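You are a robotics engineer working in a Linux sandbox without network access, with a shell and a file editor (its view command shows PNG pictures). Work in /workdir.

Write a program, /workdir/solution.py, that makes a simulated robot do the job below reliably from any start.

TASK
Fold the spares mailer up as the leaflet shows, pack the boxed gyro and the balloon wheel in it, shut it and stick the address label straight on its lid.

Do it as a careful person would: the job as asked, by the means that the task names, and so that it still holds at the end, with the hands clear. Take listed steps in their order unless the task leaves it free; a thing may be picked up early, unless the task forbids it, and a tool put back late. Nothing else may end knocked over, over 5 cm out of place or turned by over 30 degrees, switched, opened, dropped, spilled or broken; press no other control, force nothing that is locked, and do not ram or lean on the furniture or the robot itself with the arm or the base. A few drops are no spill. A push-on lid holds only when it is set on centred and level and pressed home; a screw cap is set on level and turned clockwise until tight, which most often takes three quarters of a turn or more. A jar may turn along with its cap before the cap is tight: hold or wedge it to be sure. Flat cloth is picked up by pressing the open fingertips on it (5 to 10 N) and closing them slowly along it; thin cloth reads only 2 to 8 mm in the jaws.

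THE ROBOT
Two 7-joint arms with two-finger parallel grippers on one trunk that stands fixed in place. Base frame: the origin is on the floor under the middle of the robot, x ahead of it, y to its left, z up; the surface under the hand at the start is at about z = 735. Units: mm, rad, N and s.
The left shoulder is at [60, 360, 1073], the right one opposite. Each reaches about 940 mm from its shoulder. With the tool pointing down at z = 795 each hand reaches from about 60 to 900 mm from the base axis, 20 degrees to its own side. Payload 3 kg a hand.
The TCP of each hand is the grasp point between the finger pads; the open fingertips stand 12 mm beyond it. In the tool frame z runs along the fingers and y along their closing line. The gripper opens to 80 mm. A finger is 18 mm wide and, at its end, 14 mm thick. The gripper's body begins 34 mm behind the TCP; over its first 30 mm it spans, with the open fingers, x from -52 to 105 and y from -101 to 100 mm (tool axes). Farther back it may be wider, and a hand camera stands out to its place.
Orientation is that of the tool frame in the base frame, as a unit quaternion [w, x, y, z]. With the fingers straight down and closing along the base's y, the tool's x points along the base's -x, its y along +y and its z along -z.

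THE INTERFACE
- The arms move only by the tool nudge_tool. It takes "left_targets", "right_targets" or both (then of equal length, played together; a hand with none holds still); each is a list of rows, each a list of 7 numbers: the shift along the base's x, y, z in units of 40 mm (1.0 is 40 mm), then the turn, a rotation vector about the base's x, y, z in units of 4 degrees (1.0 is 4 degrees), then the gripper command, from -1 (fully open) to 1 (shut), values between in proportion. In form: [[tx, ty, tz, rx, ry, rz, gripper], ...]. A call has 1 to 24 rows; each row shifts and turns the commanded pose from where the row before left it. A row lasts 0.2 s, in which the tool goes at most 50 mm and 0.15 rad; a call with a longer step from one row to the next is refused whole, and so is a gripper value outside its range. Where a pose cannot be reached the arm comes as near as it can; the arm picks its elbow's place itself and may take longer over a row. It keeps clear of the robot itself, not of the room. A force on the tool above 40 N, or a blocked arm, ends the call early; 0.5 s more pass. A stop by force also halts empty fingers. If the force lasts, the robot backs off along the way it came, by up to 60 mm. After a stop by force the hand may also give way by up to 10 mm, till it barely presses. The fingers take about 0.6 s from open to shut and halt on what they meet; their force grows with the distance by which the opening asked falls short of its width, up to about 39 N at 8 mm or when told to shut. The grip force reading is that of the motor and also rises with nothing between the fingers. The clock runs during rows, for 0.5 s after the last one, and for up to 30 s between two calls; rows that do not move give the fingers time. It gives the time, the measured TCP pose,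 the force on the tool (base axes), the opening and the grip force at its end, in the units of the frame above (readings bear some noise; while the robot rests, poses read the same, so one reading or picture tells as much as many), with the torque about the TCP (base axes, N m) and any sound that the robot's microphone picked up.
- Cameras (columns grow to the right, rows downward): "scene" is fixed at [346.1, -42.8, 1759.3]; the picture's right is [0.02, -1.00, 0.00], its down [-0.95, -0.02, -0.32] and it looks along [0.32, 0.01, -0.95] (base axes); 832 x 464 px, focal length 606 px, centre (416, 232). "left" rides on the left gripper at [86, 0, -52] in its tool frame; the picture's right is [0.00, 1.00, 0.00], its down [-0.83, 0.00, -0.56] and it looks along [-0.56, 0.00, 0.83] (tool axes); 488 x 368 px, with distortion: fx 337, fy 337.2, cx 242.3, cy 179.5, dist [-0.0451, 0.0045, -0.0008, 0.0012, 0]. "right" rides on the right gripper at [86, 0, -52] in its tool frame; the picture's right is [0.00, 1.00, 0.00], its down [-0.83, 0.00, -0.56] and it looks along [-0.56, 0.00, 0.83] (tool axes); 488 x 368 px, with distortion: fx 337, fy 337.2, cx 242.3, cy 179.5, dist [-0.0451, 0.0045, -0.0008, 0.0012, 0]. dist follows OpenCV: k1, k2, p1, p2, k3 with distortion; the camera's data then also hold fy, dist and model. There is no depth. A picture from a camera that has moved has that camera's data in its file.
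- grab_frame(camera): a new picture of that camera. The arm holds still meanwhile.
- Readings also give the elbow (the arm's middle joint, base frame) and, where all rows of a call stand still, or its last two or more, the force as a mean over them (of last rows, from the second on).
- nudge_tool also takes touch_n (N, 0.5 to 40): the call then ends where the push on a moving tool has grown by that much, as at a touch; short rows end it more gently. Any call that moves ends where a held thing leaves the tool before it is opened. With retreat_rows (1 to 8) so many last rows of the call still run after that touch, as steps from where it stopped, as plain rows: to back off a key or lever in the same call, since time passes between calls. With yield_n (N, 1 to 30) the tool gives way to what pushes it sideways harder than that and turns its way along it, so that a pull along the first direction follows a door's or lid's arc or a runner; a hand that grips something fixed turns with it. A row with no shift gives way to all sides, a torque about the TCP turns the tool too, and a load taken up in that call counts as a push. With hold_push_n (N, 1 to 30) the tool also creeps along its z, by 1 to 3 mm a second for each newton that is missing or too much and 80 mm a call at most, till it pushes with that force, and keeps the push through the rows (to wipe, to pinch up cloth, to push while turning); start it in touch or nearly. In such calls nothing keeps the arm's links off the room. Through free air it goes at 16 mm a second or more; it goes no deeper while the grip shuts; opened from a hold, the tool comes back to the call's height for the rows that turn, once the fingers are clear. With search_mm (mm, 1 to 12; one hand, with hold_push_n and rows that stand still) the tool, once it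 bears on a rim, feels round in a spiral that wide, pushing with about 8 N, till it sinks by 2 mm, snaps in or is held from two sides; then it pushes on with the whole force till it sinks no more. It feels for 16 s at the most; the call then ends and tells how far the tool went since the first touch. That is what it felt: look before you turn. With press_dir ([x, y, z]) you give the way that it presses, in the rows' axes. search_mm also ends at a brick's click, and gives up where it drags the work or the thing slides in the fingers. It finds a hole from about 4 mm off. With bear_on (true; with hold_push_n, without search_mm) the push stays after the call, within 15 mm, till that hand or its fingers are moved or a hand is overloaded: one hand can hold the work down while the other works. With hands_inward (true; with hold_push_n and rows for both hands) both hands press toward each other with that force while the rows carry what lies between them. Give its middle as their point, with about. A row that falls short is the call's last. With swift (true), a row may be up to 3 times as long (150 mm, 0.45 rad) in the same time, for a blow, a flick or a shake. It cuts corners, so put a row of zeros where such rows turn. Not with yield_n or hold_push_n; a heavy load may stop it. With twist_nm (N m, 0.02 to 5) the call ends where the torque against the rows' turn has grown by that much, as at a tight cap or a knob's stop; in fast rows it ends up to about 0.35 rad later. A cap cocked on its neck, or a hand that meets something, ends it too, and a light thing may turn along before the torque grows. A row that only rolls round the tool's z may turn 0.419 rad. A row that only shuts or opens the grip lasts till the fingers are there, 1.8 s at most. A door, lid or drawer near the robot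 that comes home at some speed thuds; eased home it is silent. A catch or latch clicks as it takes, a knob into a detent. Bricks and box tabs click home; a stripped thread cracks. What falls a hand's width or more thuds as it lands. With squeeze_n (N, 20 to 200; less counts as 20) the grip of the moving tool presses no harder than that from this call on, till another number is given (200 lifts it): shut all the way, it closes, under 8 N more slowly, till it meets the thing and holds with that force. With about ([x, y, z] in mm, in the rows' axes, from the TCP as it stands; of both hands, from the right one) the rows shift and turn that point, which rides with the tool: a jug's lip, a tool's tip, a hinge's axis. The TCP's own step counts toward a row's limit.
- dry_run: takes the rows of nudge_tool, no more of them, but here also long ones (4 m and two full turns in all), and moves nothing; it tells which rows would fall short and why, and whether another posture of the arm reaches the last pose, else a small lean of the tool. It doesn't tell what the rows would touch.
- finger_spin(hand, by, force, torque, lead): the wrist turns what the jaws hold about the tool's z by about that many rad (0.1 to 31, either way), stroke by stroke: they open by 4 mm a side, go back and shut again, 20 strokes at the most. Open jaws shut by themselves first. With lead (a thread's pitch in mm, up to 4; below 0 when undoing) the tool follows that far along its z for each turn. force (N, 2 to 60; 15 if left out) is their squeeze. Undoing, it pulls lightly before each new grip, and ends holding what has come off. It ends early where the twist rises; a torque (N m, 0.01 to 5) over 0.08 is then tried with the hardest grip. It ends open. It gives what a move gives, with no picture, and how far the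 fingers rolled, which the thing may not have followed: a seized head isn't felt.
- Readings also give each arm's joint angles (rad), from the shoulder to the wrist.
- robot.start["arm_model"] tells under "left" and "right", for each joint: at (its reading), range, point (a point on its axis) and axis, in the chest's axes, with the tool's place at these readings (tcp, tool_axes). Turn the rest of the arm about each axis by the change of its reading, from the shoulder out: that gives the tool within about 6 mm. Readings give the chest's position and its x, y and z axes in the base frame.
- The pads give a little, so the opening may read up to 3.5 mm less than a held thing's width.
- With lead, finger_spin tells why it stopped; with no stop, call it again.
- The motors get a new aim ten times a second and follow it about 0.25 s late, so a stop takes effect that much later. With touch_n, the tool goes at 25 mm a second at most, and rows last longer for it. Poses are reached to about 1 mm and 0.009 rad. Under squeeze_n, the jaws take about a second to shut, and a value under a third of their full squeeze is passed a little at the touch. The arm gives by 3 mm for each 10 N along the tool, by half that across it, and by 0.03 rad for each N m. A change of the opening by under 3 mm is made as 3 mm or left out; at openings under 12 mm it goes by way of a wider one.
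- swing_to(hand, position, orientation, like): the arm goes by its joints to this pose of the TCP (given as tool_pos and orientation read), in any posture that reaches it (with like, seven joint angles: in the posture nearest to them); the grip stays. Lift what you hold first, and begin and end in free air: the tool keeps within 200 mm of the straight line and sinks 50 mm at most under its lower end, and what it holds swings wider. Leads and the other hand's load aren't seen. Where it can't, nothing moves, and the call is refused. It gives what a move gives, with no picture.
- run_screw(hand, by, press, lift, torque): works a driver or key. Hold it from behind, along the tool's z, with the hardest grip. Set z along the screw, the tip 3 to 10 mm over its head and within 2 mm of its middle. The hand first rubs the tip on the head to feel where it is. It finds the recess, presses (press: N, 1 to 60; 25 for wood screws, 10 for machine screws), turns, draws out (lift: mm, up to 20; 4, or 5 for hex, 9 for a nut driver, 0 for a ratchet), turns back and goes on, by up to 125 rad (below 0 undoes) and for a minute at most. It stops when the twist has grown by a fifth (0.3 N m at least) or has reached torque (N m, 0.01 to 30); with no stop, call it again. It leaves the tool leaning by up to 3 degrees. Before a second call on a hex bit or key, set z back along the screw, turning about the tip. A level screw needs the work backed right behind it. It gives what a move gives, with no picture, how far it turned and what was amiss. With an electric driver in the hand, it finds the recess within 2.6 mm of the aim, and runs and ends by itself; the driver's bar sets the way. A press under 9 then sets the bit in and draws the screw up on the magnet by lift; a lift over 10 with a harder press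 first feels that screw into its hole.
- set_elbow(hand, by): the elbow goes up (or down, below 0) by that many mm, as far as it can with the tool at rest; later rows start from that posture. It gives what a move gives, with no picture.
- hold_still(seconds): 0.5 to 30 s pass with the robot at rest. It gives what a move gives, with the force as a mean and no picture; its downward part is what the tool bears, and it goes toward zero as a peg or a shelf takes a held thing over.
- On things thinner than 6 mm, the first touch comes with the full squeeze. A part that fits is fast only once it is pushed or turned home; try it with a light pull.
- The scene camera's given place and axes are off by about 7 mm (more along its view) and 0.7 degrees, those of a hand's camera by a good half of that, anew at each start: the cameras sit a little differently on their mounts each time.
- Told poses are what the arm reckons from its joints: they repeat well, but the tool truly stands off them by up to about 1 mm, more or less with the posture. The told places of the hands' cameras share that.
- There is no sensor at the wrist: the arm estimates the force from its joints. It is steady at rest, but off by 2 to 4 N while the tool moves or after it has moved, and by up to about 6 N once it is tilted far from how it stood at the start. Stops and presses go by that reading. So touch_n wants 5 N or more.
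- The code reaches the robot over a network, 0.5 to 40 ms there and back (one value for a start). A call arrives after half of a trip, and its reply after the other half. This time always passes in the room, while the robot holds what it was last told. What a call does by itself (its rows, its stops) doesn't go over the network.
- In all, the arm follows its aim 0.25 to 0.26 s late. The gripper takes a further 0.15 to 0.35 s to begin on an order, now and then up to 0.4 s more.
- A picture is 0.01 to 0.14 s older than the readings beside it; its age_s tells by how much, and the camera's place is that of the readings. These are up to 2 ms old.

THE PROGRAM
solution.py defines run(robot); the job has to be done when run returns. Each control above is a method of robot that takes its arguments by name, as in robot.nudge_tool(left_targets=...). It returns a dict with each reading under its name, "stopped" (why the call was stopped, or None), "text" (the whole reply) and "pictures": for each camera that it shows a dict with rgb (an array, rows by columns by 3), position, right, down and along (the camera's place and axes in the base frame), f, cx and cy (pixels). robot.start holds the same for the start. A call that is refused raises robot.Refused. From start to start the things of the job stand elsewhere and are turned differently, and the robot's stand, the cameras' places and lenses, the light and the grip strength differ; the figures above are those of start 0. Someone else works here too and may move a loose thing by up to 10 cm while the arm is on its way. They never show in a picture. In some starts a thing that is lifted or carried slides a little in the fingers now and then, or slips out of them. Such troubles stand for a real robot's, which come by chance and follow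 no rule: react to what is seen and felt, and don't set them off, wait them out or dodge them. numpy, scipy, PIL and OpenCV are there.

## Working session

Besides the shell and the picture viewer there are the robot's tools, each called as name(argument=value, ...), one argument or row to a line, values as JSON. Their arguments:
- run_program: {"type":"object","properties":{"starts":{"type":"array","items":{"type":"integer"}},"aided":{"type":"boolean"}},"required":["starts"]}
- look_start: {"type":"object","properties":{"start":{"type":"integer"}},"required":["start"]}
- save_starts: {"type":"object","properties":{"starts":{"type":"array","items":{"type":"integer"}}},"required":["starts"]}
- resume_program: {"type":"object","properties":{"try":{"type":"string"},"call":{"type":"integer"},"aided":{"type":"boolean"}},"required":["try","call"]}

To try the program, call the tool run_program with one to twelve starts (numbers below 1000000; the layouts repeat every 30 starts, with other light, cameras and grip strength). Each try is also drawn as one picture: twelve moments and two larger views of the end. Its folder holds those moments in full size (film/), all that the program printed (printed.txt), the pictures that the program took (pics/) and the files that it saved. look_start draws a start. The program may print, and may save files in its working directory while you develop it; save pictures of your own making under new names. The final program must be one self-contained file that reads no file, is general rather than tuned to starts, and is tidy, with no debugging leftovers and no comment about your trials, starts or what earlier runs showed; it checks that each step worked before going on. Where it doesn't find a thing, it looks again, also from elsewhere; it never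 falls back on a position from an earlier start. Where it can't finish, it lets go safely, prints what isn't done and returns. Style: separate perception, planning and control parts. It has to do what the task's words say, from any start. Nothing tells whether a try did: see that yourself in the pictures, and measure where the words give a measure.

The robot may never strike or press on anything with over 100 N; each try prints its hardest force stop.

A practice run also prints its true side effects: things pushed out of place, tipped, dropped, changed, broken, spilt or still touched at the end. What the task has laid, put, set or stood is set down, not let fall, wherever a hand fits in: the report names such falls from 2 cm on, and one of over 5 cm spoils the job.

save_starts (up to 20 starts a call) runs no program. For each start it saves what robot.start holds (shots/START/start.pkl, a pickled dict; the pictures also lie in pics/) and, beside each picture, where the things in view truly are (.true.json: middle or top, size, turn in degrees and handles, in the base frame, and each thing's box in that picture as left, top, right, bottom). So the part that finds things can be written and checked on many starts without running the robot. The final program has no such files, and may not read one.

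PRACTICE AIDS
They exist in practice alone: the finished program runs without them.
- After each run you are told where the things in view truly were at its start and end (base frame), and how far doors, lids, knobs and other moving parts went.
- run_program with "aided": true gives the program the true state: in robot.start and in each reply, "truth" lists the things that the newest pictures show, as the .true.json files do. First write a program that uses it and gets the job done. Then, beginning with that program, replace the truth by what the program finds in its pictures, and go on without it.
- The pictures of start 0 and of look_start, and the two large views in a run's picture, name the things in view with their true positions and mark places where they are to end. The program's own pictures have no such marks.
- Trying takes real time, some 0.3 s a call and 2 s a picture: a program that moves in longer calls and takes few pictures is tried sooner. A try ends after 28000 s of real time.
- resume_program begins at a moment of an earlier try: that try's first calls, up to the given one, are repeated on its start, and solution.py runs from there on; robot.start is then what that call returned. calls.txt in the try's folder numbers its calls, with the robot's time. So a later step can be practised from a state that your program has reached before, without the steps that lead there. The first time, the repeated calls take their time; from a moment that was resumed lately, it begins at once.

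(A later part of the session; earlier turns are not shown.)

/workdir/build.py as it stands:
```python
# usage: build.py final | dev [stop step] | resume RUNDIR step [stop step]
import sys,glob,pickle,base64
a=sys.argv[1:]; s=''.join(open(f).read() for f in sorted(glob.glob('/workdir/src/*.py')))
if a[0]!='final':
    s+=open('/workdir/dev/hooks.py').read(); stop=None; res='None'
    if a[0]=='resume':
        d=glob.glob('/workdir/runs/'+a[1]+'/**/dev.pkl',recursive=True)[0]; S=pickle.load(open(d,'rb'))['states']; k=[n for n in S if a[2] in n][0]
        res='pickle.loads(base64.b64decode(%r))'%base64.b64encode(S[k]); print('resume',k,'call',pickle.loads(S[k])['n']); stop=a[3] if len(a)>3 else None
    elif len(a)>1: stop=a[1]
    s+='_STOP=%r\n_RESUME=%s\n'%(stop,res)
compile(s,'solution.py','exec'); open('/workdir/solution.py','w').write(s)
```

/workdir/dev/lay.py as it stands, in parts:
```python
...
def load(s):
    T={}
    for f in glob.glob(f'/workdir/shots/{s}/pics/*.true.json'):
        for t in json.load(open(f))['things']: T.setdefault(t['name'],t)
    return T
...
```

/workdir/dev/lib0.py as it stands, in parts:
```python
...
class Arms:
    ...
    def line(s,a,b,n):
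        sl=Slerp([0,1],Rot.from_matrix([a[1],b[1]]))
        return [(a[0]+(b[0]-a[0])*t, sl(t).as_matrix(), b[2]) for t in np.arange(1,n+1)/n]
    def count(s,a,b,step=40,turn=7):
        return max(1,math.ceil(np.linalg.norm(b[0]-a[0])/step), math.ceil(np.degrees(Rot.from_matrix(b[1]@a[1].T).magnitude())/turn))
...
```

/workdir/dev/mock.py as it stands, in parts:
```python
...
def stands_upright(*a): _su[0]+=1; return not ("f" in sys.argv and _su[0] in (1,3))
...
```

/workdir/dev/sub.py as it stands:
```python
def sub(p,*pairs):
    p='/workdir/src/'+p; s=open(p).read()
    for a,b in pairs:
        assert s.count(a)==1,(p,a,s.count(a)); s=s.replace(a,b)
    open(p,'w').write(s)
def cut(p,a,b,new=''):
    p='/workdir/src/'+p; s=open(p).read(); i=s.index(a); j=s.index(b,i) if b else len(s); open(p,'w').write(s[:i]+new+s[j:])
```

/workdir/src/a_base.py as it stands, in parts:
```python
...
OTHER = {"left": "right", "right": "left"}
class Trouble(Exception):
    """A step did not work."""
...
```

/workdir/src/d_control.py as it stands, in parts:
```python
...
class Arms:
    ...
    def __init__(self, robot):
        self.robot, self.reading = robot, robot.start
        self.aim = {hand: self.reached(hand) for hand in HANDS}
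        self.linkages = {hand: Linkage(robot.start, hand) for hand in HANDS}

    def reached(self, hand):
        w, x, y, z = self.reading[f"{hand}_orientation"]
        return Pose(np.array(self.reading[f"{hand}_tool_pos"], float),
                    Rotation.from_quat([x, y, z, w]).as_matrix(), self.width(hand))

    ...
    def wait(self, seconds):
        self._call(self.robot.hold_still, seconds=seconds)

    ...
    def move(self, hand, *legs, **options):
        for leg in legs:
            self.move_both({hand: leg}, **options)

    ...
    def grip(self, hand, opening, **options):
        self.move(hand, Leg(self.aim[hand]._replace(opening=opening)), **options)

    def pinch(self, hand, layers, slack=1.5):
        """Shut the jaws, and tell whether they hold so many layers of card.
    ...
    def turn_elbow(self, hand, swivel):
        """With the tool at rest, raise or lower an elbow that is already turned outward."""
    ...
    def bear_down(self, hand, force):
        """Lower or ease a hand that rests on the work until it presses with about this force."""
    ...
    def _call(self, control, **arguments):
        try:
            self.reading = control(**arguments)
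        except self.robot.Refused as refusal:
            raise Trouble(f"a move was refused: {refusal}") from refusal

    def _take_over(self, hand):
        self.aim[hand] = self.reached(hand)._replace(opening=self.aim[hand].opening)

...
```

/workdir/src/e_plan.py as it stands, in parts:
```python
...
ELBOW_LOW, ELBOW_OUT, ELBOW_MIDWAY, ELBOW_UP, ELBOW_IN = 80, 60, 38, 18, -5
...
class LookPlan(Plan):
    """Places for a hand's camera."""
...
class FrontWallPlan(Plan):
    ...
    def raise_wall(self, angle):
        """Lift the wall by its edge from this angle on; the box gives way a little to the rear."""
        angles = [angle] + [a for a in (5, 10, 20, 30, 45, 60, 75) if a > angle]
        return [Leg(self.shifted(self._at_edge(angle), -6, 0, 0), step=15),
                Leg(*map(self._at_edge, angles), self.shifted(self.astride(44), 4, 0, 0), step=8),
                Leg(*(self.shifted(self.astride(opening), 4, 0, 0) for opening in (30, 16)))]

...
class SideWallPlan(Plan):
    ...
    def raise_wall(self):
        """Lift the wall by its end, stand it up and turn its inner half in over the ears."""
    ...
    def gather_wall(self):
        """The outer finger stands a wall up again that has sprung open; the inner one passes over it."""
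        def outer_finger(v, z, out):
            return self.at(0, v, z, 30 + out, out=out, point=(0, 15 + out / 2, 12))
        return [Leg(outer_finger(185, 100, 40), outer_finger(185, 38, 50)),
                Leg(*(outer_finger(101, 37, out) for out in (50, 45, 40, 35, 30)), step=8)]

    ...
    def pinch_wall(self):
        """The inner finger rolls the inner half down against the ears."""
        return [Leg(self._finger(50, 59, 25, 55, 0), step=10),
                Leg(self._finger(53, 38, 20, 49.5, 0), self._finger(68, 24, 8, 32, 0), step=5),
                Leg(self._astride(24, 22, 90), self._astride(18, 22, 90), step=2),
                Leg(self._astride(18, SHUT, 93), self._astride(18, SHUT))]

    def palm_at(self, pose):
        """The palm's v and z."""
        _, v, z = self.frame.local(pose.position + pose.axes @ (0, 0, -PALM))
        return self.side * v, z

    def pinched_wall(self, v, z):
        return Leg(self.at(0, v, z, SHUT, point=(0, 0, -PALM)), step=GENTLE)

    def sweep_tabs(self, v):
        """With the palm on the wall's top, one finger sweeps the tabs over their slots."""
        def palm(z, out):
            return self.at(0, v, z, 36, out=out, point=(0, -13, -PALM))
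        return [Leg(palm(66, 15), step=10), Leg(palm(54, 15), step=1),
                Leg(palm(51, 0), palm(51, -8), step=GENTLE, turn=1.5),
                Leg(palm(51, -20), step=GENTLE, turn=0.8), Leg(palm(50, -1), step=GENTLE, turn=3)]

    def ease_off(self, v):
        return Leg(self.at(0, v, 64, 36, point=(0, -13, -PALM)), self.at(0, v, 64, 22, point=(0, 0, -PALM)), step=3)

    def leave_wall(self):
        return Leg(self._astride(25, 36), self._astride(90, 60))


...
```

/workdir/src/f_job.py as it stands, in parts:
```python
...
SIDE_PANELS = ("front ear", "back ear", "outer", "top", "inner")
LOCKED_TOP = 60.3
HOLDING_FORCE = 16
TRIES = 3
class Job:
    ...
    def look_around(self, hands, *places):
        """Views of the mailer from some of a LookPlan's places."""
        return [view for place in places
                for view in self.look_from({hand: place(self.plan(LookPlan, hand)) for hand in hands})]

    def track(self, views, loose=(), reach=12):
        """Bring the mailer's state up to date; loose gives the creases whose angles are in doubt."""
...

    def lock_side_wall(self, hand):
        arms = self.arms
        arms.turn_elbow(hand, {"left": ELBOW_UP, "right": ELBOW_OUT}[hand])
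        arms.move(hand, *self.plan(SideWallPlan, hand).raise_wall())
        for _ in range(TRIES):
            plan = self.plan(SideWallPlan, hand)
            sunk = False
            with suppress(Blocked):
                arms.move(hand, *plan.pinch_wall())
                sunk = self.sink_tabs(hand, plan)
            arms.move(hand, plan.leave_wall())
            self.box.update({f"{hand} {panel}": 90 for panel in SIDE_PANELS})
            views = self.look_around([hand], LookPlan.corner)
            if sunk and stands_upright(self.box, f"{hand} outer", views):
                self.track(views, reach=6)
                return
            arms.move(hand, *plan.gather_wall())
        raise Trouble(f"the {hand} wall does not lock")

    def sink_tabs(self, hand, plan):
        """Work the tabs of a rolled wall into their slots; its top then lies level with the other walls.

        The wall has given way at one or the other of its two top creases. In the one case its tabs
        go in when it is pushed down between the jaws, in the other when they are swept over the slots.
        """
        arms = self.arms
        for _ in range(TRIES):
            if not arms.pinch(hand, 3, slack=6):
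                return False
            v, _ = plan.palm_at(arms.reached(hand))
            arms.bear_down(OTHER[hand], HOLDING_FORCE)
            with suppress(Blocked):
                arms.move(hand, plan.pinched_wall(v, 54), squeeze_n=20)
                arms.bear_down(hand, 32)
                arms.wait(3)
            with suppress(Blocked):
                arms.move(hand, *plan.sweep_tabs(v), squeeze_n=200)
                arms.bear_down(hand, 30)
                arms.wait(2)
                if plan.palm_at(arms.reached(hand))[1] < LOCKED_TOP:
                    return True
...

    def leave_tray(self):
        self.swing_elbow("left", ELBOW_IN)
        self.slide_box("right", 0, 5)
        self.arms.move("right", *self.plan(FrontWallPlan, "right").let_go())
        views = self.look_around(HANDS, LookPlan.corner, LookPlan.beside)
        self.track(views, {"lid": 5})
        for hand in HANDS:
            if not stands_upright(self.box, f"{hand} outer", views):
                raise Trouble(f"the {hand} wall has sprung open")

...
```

```bash
cd /workdir; cat dev/hooks.py; ls runs | tail -8; grep -n -i "heard" runs/076*/log.txt runs/076*/calls.txt runs/076*/printed.txt 2>/dev/null | head; cat dev/sub.py; cat dev/lg.sh
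```

```text
# ---- dev hooks (practice only)
import pickle,base64,sys,traceback,time
np.set_printoptions(precision=1,suppress=True,linewidth=200)
_SH={'front wall':'F','back wall':'B','lid':'lid','left front ear':'LFe','right front ear':'RFe','left back ear':'LBe','right back ear':'RBe','left outer wall':'Lo','left wall top':'Lt','left inner wall':'Li','right outer wall':'Ro','right wall top':'Rt','right inner wall':'Ri','left lid wing':'Lw','right lid wing':'Rw','tuck flap':'T'}
_D=dict(n=0,T={},log=[],pics=[],fits=[],states={},ang={},calls=[])
_KN=('clock','chest position','chest axes','')
def _log(*a): _D['log'].append(' '.join(str(x) for x in a))
def _where():
    f=sys._getframe(2); out=[]
    while f:
        if isinstance(f.f_locals.get('self'),Job) and f.f_code.co_name!='<lambda>' and f.f_code.co_name[0] not in '<_': out.append('%s:%d'%(f.f_code.co_name,f.f_lineno-f.f_code.co_firstlineno))
        f=f.f_back
    return out[-1] if out else '-'
def _truth(r):
    for t in r.get('truth',[]): _D['T'][t['name']]=t
    return {t['name']:t for t in r.get('truth',[])}
def _start(r): return r.start if 'arm_model' in r.start else {**_RESUME['start'],**r.start}
class _Robot:
    def __init__(s,r): s.r=r; s.L={h:Linkage(_start(r),h) for h in HANDS}; s.start=_start(r); s.Refused=r.Refused; _truth(r.start)
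    def __getattr__(s,n):
        def f(**k):
            r=getattr(s.r,n)(**k); _D['n']+=1; T=_truth(r)
            if n=='grab_frame': r['pictures'][k['camera']]['n']=_D['n']; return r
            if 'clock' not in r: return r
            m=T.get('spares mailer'); ang={_SH.get(x[14:],x[14:]):t['now'] for x,t in sorted(T.items()) if 'now' in t}
            ch=' '.join('%s=%.0f'%(a,v) for a,v in ang.items() if abs(v-_D['ang'].get(a,0))>1.5)
            for a,v in ang.items():
                if abs(v-_D['ang'].get(a,0))>1.5: _D['ang'][a]=v
            it=' '.join('%s%s'%(x[-5:],[int(c) for c in T[x]['centre']]+[int(T[x]['yaw']+90),T[x]['tilt']]) for x in ('boxed gyro','balloon wheel','address label') if x in T and _D.get(x)!=(T[x]['centre'],T[x]['yaw']) and not _D.update({x:(T[x]['centre'],T[x]['yaw'])}))
            hs=[h for h in HANDS if h+'_targets' in k or k.get('hand')==h]
            _log('%d t%.0f %s %s'%(_D['n'],r['clock'],_where(),''.join(h[0] for h in hs) or 'w'),('%d,%d,%d y%g t%g'%(*m['centre'],m['yaw']+90,m['tilt'])) if m else '-',ch,it,'|',
                 ' '.join('%s%s w%.0f'%(h[0],str(np.round(r[h+'_wrist_force']).astype(int).tolist()).replace(' ',''),r[h+'_gripper_width'])+(' s%.0f'%s.L[h].forward(r[h+'_joint angles'])[1] if h in hs else '')+(' q6=%.2f'%r[h+'_joint angles'][5] if r[h+'_joint angles'][5]<0.35 else '') for h in HANDS),' '.join(l for l in r.get('text','').split('\n') if l.split(':')[0] not in _KN and not l.startswith(('left','right','stop','tru')))[:120],('STOP '+r['stopped'][:110]) if r['stopped'] else '')
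            _D['last']=r; _D['calls'].append(dict(n=_D['n'],name=n,args=k,where=_where(),stopped=r['stopped'],**{x:r[x] for x in r if x.startswith(('left_','right_'))}))
            return r
        return f
_vi=View.__init__
def _vinit(s,name,shot,mounts): _vi(s,name,shot,mounts); s.n=shot.get('n',0)
View.__init__=_vinit
_fi=Fit.__init__
def _finit(s,shape,guess,spread,views,reach=12.0,cameras=()):
    _fi(s,shape,guess,spread,views,reach,cameras)
    t=_D['T'].get({'mailer':'spares mailer'}.get(getattr(shape,'name',''),getattr(shape,'name','')))
    err=np.array([s.state['x']-t['centre'][0],s.state['y']-t['centre'][1],(s.state['yaw']-t['yaw'])%180-90]) if t and 'x' in s.state else None
    if not any(f.name=="<listcomp>" or "refits" in (f.line or "") for f in traceback.extract_stack()[-3:]): _log('   FIT',getattr(shape,'name',''),[v.n for v in views],'err',err,'sup %.2f n%d'%(s.support(),len(s.names)),' '.join('%s=%.1f(%.1f)'%(k,s.state[k],s.error[k]) for k in spread))
    _D['fits'].append(dict(n=_D['n'],shape=getattr(shape,'name',''),guess=dict(guess),spread=dict(spread),views=[(v.n,v.name) for v in views],reach=reach,state=dict(s.state),mounts={k:v.copy() for k,v in views[0].mounts.items()},truth=dict(_D['T'])))
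Fit.__init__=_finit
_find=find
def find(shape,views,area,z=0.0):
    st,sc=search(shape,views,area,z); r=_find(shape,views,area,z); t=_D['T'].get(shape.name)
    _log('   FIND',shape.name,[v.n for v in views],'score %.2f'%sc,'none' if r is None else '')
    if r is None and z==CARD and t and all(lo<c<hi for (lo,hi),c in zip(area,t['centre'])): _log('   MISSED IN BOX')
    return r
_fa=flap_angle
def flap_angle(state,flap,views):
    r=_fa(state,flap,views); _log('   FLAP',flap,r); return r
def _tab(hand):
    T=_D['T']; g=lambda n:([t['now'] for k,t in T.items() if k.endswith(hand+' '+n)]+[0])[0]
    o,t,i=g('outer wall'),g('wall top'),g('inner wall')
    v=98+58.5*cos(o)+7*cos(o+t)+60*cos(o+t+i); z=58.5*sin(o)+7*sin(o+t)+60*sin(o+t+i)
    return 'o%.1f t%.1f i%.1f tab v%.2f z%.2f'%(o,t,i,v,z)
_pa=SideWallPlan.palm_at
def _palm(s,pose):
    r=_pa(s,pose); q=_D['last']; _log('   PALM',s.hand,_tab(s.hand),'palm v%.1f z%.1f'%r,'w%.1f ff%.1f fz%.0f'%(pose.opening,q[s.hand+'_finger_force'],q[s.hand+'_wrist_force'][2])); return r
SideWallPlan.palm_at=_palm
_wt=Arms.wait
def _wait(s,t):
    _wt(s,t); f=sys._getframe(1)
    if f.f_code.co_name=='sink_tabs' and t==3: f.f_locals['plan'].palm_at(s.reached(f.f_locals['hand']))
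Arms.wait=_wait
_steps=Job.steps
def _devsteps(job):
    out=[]; names=[n for n,_ in _steps(job)]
    first=names.index(_RESUME['step']) if _RESUME else 0
    if _RESUME:
        job.__dict__.update({k:(Frame(*v) if k=='station' and v else v) for k,v in _RESUME['job'].items()}); job.arms.aim={h:Pose(*p) for h,p in _RESUME['aim'].items()}
        _D['n']=_RESUME['n']; job.arms.reading=dict(job.arms.reading)
    for name,step in _steps(job)[first:]:
        def go(name=name,step=step):
            if name==_STOP: raise Trouble('dev stop')
            _log('==',name,'after call',_D['n'])
            _D['states'][name]=pickle.dumps(dict(step=name,n=_D['n'],start={k:job.arms.robot.start[k] for k in ('arm_model','chest position','chest axes')},aim={h:tuple(p) for h,p in job.arms.aim.items()},job={k:((v.origin,v.axes) if k=='station' and v else v) for k,v in job.__dict__.items() if k!='arms'}))
            step()
        out.append((name,go))
    return out
Job.steps=_devsteps
_run=run
def run(robot):
    try: _run(_Robot(robot))
    except Exception: _log(traceback.format_exc()); print(traceback.format_exc()[-400:])
    r=_D.get('last')
    if r: _log('END',_D['ang'],[(r[h+'_elbow'],r[h+'_joint angles']) for h in HANDS])
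    open('log.txt','w').write('\n'.join(_D['log'])+'\n'); pickle.dump(dict(fits=_D['fits'],states=_D['states'],calls=_D['calls']),open('dev.pkl','wb'))
072_start8
073_start12
073_start4
073_start6
073_start7
074_start6
075_start6
076_start6
runs/076_start6/log.txt:18:130 t233 lock_side_wall:9 r 540,-124,748 y0 t0 Ri=98 Rt=82  | l[-1,0,17] w3 r[-5,-5,25] w9 s57 heard: click, click 
def sub(p,*pairs):
    p='/workdir/src/'+p; s=open(p).read()
    for a,b in pairs:
        assert s.count(a)==1,(p,a,s.count(a)); s=s.replace(a,b)
    open(p,'w').write(s)
def cut(p,a,b,new=''):
    p='/workdir/src/'+p; s=open(p).read(); i=s.index(a); j=s.index(b,i) if b else len(s); open(p,'w').write(s[:i]+new+s[j:])
#!/bin/bash
# lg.sh RUN from-pattern [n lines]
grep -A${3:-60} -m1 "$2" /workdir/runs/$1/log.txt | grep -v "^[0-9]* t[0-9]* [a-z_]*:[0-9]* w [-0-9,]* y[-0-9]* t[0-9]*   |" | sed 's/gyro\[[^]]*\]//; s/wheel\[[^]]*\]//; s/  */ /g; s/lock_side_wall/lsw/; s/the commanded po.*//' | cut -c1-${4:-170}
```

```bash
cd /workdir; grep -l -i "click" runs/*/calls.txt runs/*/*/calls.txt 2>/dev/null | tail -30; ls runs/076*; head -c 1500 runs/076*/calls.txt; python3 -c "
import pickle
s=pickle.load(open('shots/0/start.pkl','rb')); print(s.keys()); print(s['text'][:1500])"
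```

```text
calls.txt
dev.pkl
film
film.png
log.txt
pics
printed.txt
solution.py
1 1.4 s nudge_tool
2 2.5 s hold_still
3 2.5 s grab_frame
4 2.6 s grab_frame
5 5.8 s nudge_tool
6 6.9 s hold_still
7 6.9 s grab_frame
8 7.0 s grab_frame
9 8.9 s nudge_tool
10 9.9 s hold_still
11 10.0 s grab_frame
12 10.0 s grab_frame
13 11.9 s nudge_tool
14 12.9 s hold_still
15 13.0 s grab_frame
16 13.0 s grab_frame
17 18.9 s nudge_tool
18 19.9 s hold_still
19 21.0 s hold_still
20 21.0 s grab_frame
21 21.1 s grab_frame
22 22.7 s nudge_tool
23 25.0 s nudge_tool
24 27.2 s nudge_tool
25 28.5 s nudge_tool
26 32.5 s nudge_tool
27 33.5 s hold_still
28 33.5 s grab_frame
29 33.6 s grab_frame
30 35.3 s nudge_tool
31 39.0 s swing_to
32 40.3 s set_elbow
33 45.6 s nudge_tool
34 46.9 s set_elbow
35 49.0 s nudge_tool
36 50.1 s nudge_tool
37 53.9 s nudge_tool
38 55.6 s nudge_tool
39 56.5 s nudge_tool
40 62.1 s hold_still
41 63.8 s nudge_tool
42 66.5 s nudge_tool
43 69.8 s nudge_tool
44 71.9 s nudge_tool
45 73.0 s hold_still
46 73.0 s grab_frame
47 73.1 s grab_frame
48 76.1 s nudge_tool
49 78.2 s nudge_tool
50 79.0 s nudge_tool
51 81.7 s nudge_tool
52 83.8 s nudge_tool
53 86.4 s nudge_tool
54 87.5 s nudge_tool
55 89.1 s hold_still
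56 90.2 s nudge_tool
57 91.8 s hold_still
58 101.3 s hold_still
59 103.4 s nudge_tool
60 105.2 s nudge_tool
61 109.1 s nudge_tool
62 111.3 s nudge_tool
63 112.4 s hold_still
64 112.4 s grab_frame
65 112.5 s grab_frame
66 117.6 s nudge_tool
67 119.6 s nudge_tool
68 120.7 s nudge_tool
69 121.5 s nudge_tool
70 122.5 s nudge_tool
71 126.5 s nudge_tool
72 128.1 s nudge_tdict_keys(['stopped', 'text', 'clock', 'left_tool_pos', 'left_orientation', 'left_wrist_force', 'left_moment', 'left_gripper_width', 'left_finger_force', 'left_joint angles', 'left_elbow', 'right_tool_pos', 'right_orientation', 'right_wrist_force', 'right_moment', 'right_gripper_width', 'right_finger_force', 'right_joint angles', 'right_elbow', 'chest position', 'chest axes', 'pictures', 'arm_model'])
clock: 0.0
left_tool_pos: [480.2, 264.7, 1034.5]
left_orientation: [0.001, -0.001, 1.0, 0.001]
left_wrist_force: [0.0, 0.0, 0.0]
left_moment: [0.0, 0.0, 0.0]
left_gripper_width: 79.9
left_finger_force: 0.0
left_joint angles: [0.094, -0.309, 0.126, 2.503, 0.045, 0.944, 0.19]
left_elbow: [40.9, 351.1, 1399.1]
right_tool_pos: [566.8, -151.7, 1000.1]
right_orientation: [0.0, 0.0, 1.0, 0.0]
right_wrist_force: [0.0, 0.0, 0.0]
right_moment: [0.0, 0.0, 0.0]
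right_gripper_width: 79.9
right_finger_force: 0.0
right_joint angles: [0.298, 0.082, 0.093, 2.161, -0.009, 0.901, 0.396]
right_elbow: [161.0, -321.0, 1381.1]
chest position: [0.2, -0.1, 1073.1]
chest axes: [[1.0, 0.0, 0.0], [0.0, 1.0, 0.0], [0.0, 0.0, 1.0]]
```

```bash
cd /workdir/dev; cat > e80.py <<'EOF'
from sub import *
sub('d_control.py',
("""        self.robot, self.reading = robot, robot.start
""","""        self.robot, self.reading, self.clicks = robot, robot.start, 0
"""),
("""            raise Trouble(f"a move was refused: {refusal}") from refusal
""","""            raise Trouble(f"a move was refused: {refusal}") from refusal
        self.clicks += sum(line.count("click") for line in self.reading["text"].splitlines()
                           if line.startswith("heard"))
"""))
cut('f_job.py','    def lock_side_wall','    def leave_tray','''    def lock_side_wall(self, hand):
        arms = self.arms
        arms.turn_elbow(hand, {"left": ELBOW_UP, "right": ELBOW_OUT}[hand])
        arms.move(hand, *self.plan(SideWallPlan, hand).raise_wall())
        for _ in range(TRIES):
            plan = self.plan(SideWallPlan, hand)
            arms.clicks, sunk = 0, False
            with suppress(Blocked):
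                arms.move(hand, *plan.pinch_wall())
                sunk = self.sink_tabs(hand, plan)
            arms.grip(hand, 36, squeeze_n=200)
            arms.move(hand, plan.leave_wall())
            self.box.update({f"{hand} {panel}": 90 for panel in SIDE_PANELS})
            views = self.look_around([hand], LookPlan.corner)
            if sunk and stands_upright(self.box, f"{hand} outer", views):
                self.track(views, reach=6)
                return
            arms.move(hand, *plan.gather_wall())
        raise Trouble(f"the {hand} wall does not lock")

    def sink_tabs(self, hand, plan):
        """Work the two tabs of a rolled wall into their slots until they click home.

        The wall has given way at one or the other of its two top creases. In the one case its tabs
        go in when it is pushed down between the jaws, in the other when they are swept over the slots.
        """
        arms = self.arms
        for _ in range(TRIES):
            if not arms.pinch(hand, 3, slack=6):
                return False
            v, _ = plan.palm_at(arms.reached(hand))
            arms.bear_down(OTHER[hand], HOLDING_FORCE)
            for legs, squeeze in (([plan.pinched_wall(v, 54)], 20), (plan.sweep_tabs(v), 200)):
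                with suppress(Blocked):
                    arms.move(hand, *legs, squeeze_n=squeeze)
                    arms.bear_down(hand, 31)
                    arms.wait(3)
                if arms.clicks >= 2:
                    return True
            if plan.palm_at(arms.reached(hand))[1] < LOCKED_TOP:
                return True
            arms.move(hand, plan.ease_off(v))
        return False

''')
EOF
python3 e80.py; cd ..; python3 build.py resume 073_start6 "locking the right" "taking it in the right hand"
```

```text
resume locking the right wall call 114
```

resume_program(
  try="073_start6",
  call=114,
  aided=true,
)

```text
start 6: the program ran to its end; ended at 265 s after 32 calls; force stops 0; side effects: none; picture: runs/077_start6/film.png
truly, at the start (base frame, mm): spares mailer middle [572.0, -120.0, 748.0], turned -90.0 degrees; boxed gyro middle [692.0, 196.0, 755.0], turned 37.0 degrees; spares mailer inside top [576.0, -120.0, 750.0], turned -90.0 degrees; balloon wheel middle [517.0, 231.0, 755.0], turned -177.0 degrees; address label middle [658.0, -465.0, 822.0], turned -90.0 degrees; spares mailer right front ear middle [488.0, -240.0, 748.0], turned to -0.0 degrees (shut 90.0, open 0.0); spares mailer right outer wall middle [572.0, -248.0, 748.0], turned to 0.0 degrees (shut 90.0, open 0.0); spares mailer right wall top middle [572.0, -280.0, 748.0], turned to -0.0 degrees (shut 90.0, open 0.0); spares mailer right inner wall middle [572.0, -312.0, 748.0], turned to -0.0 degrees (shut 90.0, open 0.0); spares mailer right back ear middle [656.0, -240.0, 748.0], turned to 0.0 degrees (shut 90.0, open 0.0); spares mailer front wall middle [487.0, -120.0, 748.0], turned to 0.0 degrees (shut 90.0, open 0.0); spares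 mailer back wall middle [658.0, -120.0, 748.0], turned to -0.0 degrees (shut 90.0, open 0.0); black project board middle [655.0, -120.0, 741.0], turned -90.0 degrees; spares mailer left inner wall middle [572.0, 72.0, 748.0], turned to -0.0 degrees (shut 90.0, open 0.0); spares mailer left wall top middle [572.0, 40.0, 748.0], turned to -0.0 degrees (shut 90.0, open 0.0); spares mailer right lid wing middle [742.0, -228.0, 748.0], turned to 0.0 degrees (shut 90.0, open 0.0)
truly, at the end (base frame, mm): spares mailer middle [539.0, -125.0, 748.0], turned -90.0 degrees; boxed gyro middle [692.0, 196.0, 755.0], turned 37.0 degrees; spares mailer inside top [543.0, -125.0, 750.0], turned -90.0 degrees; balloon wheel middle [517.0, 231.0, 755.0], turned -177.0 degrees; address label middle [658.0, -465.0, 822.0], turned -90.0 degrees; spares mailer right lid wing middle [616.0, -234.0, 858.0], turned to 0.0 degrees (shut 90.0, open 0.0); spares mailer left lid wing middle [618.0, -18.0, 858.0], turned to 1.2 degrees (shut 90.0, open 0.0); spares mailer tuck flap middle [648.0, -126.0, 931.0], turned to -1.2 degrees (shut 90.0, open 0.0); spares mailer lid middle [617.0, -126.0, 857.0], turned to -22.4 degrees (shut 90.0, open 0.0); spares mailer right wall top middle [538.0, -220.0, 806.0], turned to 90.6 degrees (shut 90.0, open 0.0); spares mailer left front ear middle [484.0, -5.0, 776.0], turned to 0.0 degrees (shut 90.0, open 0.0); spares mailer front wall middle [483.0, -125.0, 777.0], turned to 90.5 degrees (shut 90.0, open 0.0); spares mailer right outer wall middle [538.0, -224.0, 778.0], turned to 89.5 degrees (shut 90.0, open 0.0); spares mailer right inner wall middle [538.0, -216.0, 778.0], turned to 88.7 degrees (shut 90.0, open 0.0); spares mailer left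 outer wall middle [540.0, 2.0, 749.0], turned to 0.2 degrees (shut 90.0, open 0.0); spares mailer back wall middle [596.0, -126.0, 778.0], turned to 89.8 degrees (shut 90.0, open 0.0)
truly, parts that move: spares mailer right front ear turns from 90 (shut) to 0 (open) degrees: -0 at the start, -0 to 93.7 on the way, 89.5 at the end; spares mailer right outer wall turns from 90 (shut) to 0 (open) degrees: 0 at the start, 0 to 90.6 on the way, 89.5 at the end; spares mailer right wall top turns from 90 (shut) to 0 (open) degrees: -0 at the start, -0 to 90.6 on the way, 90.6 at the end; spares mailer right inner wall turns from 90 (shut) to 0 (open) degrees: -0 at the start, -0 to 133.5 on the way, 88.7 at the end; spares mailer right back ear turns from 90 (shut) to 0 (open) degrees: 0 at the start, 0 to 90.2 on the way, 89.5 at the end; spares mailer front wall turns from 90 (shut) to 0 (open) degrees: 0 at the start, 0 to 91.1 on the way, 90.5 at the end; spares mailer back wall turns from 90 (shut) to 0 (open) degrees: -0 at the start, -0 to 90 on the way, 89.8 at the end; spares mailer left inner wall turns from 90 (shut) to 0 (open) degrees: -0 at the start, -0 to -0 on the way, 0 at the end
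Stopped while taking it in the right hand: dev stop.
Not done: taking it in the right hand, folding the left ears, locking the left wall, letting go of the tray, packing the gyro, packing the wheel, creasing the wings, shutting the lid, peeling the label, sticking the label on
```

```bash
cd /workdir; dev/lg.sh 077_start6 "== locking" 60; python3 build.py dev
```

```text
== locking the right wall after call 114
115 t206 lsw:3 r 540,-123,749 y0 t0 B=90 F=91 RBe=90 RFe=94 label[658, -465, 822, 0, 0] | l[0,-1,11] w3 r[1,-1,0] w0 s57 
116 t208 lsw:3 r 540,-123,748 y0 t0 | l[0,0,12] w3 r[1,-6,3] w0 s58 
117 t213 lsw:3 r 540,-122,748 y0 t0 Ri=41 Ro=13 Rt=20 | l[0,1,13] w3 r[0,-5,1] w0 s71 
118 t215 lsw:3 r 540,-122,748 y0 t0 Ri=27 Ro=61 Rt=13 | l[-1,2,11] w3 r[0,-4,-1] w0 s70 
119 t217 lsw:3 r 540,-122,749 y0 t0 Ro=74 | l[-1,1,12] w3 r[2,-3,0] w80 s70 
120 t220 lsw:3 r 540,-122,748 y0 t0 Ri=59 Ro=90 Rt=24 | l[0,1,11] w3 r[1,-3,3] w60 s70 
121 t221 lsw:8 r 540,-122,748 y0 t0 lid=-22 Ri=69 Rt=28 | l[0,1,10] w3 r[1,-2,2] w56 s70 
122 t224 lsw:8 r 540,-122,748 y0 t0 RFe=89 Ri=124 Ro=88 Rt=24 | l[0,1,10] w3 r[2,0,-1] w32 s61 
123 t225 lsw:8 r 539,-123,748 y0 t0 Ri=134 Ro=90 Rt=28 | l[0,0,10] w3 r[0,1,4] w23 s57 
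124 t226 lsw:8 r 539,-124,748 y0 t0 Ri=128 Rt=45 | l[0,-1,11] w3 r[1,2,0] w12 s57 
125 t227 lsw:9 r 539,-124,748 y0 t0 Ri=125 Rt=52 | l[1,-2,11] w3 r[0,0,0] w10 s57 
 PALM right o90.6 t52.1 i125.1 tab v89.52 z2.78 palm v94.1 z64.4 w9.6 ff21.9 fz-0
126 t228 lsw:9 l 540,-123,748 y0 t0 Ri=123 Rt=56 | l[0,-1,14] w3 s15 r[0,-2,0] w9 
127 t230 lsw:9 r 540,-123,748 y0 t0 Ri=120 Rt=59 | l[2,-2,13] w3 r[-6,-8,26] w9 s57 
128 t230 lsw:9 r 540,-123,748 y0 t0 | l[2,-2,12] w3 r[-6,-9,28] w9 s57 
129 t231 lsw:9 r 540,-123,748 y0 t0 | l[1,-1,12] w3 r[-7,-10,29] w9 s57 
130 t235 lsw:9 w 540,-123,748 y0 t0 Ri=118 Rt=61 | l[1,-1,13] w3 r[-6,-9,28] w9 
 PALM right o90.4 t61.1 i118.5 tab v91.44 z1.84 palm v94.2 z62.0 w8.9 ff22.4 fz28
131 t236 lsw:9 r 540,-123,748 y0 t0 Ri=111 Ro=89 Rt=48 | l[0,-1,13] w3 r[0,-2,0] w36 s64 
132 t239 lsw:9 r 540,-123,748 y0 t0 Ri=86 Rt=75 | l[0,0,13] w3 r[0,-1,14] w36 s64 
133 t243 lsw:9 r 540,-123,748 y0 t0 Ri=103 Rt=71 | l[1,-3,12] w3 r[-3,13,18] w39 s54 
134 t246 lsw:9 r 539,-127,748 y-1 t0 Ri=99 Rt=81 | l[3,-7,10] w3 r[-2,15,10] w39 s50 heard: click, click 
135 t248 lsw:9 r 539,-127,748 y-1 t0 Ri=98 | l[3,-7,10] w3 r[-3,9,22] w36 s56 
136 t249 lsw:9 r 539,-127,748 y-1 t0 Ri=91 Rt=90 | l[3,-8,9] w3 r[-2,10,28] w36 s56 
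137 t253 lsw:9 w 539,-127,748 y-1 t0 Ri=89 | l[3,-9,10] w3 r[-2,10,28] w36 
 PALM right o89.4 t90.6 i88.7 tab v90.25 z-1.49 palm v99.4 z58.9 w35.9 ff0.1 fz28
138 t254 lsw:10 r 539,-127,748 y-1 t0 | l[3,-8,9] w3 r[-2,9,28] w36 s56 
139 t255 lsw:11 r 539,-125,749 y-1 t0 | l[0,-3,12] w3 r[0,-1,-1] w60 s57 
140 t257 lsw:13 r 539,-125,749 y0 t0 | l[0,-3,12] w3 r[1,-2,-1] w80 s62 
143 t260 give_up:4 l 539,-125,748 y0 t0 | l[0,1,-2] w42 s15 r[1,-1,0] w80 
144 t263 give_up:5 l 539,-125,748 y0 t0 | l[1,0,-1] w42 s8 r[1,-2,0] w80 
145 t263 give_up:4 r 539,-125,748 y0 t0 | l[0,-1,-1] w42 r[1,-1,0] w80 s62 
146 t265 give_up:5 r 539,-125,748 y0 t0 | l[0,0,-2] w42 r[0,-1,-2] w80 s63 
END {'B': 90.0, 'F': 90.9, 'RBe': 89.7, 'RFe': 89.4, 'Ri': 88.7, 'Ro': 88.8, 'Rt': 89.6, 'lid': -22.4} [([189.0, 292.8, 1364.9], [0.124, 0.232, 0.66, 2.018, -0.148, 0.969
```

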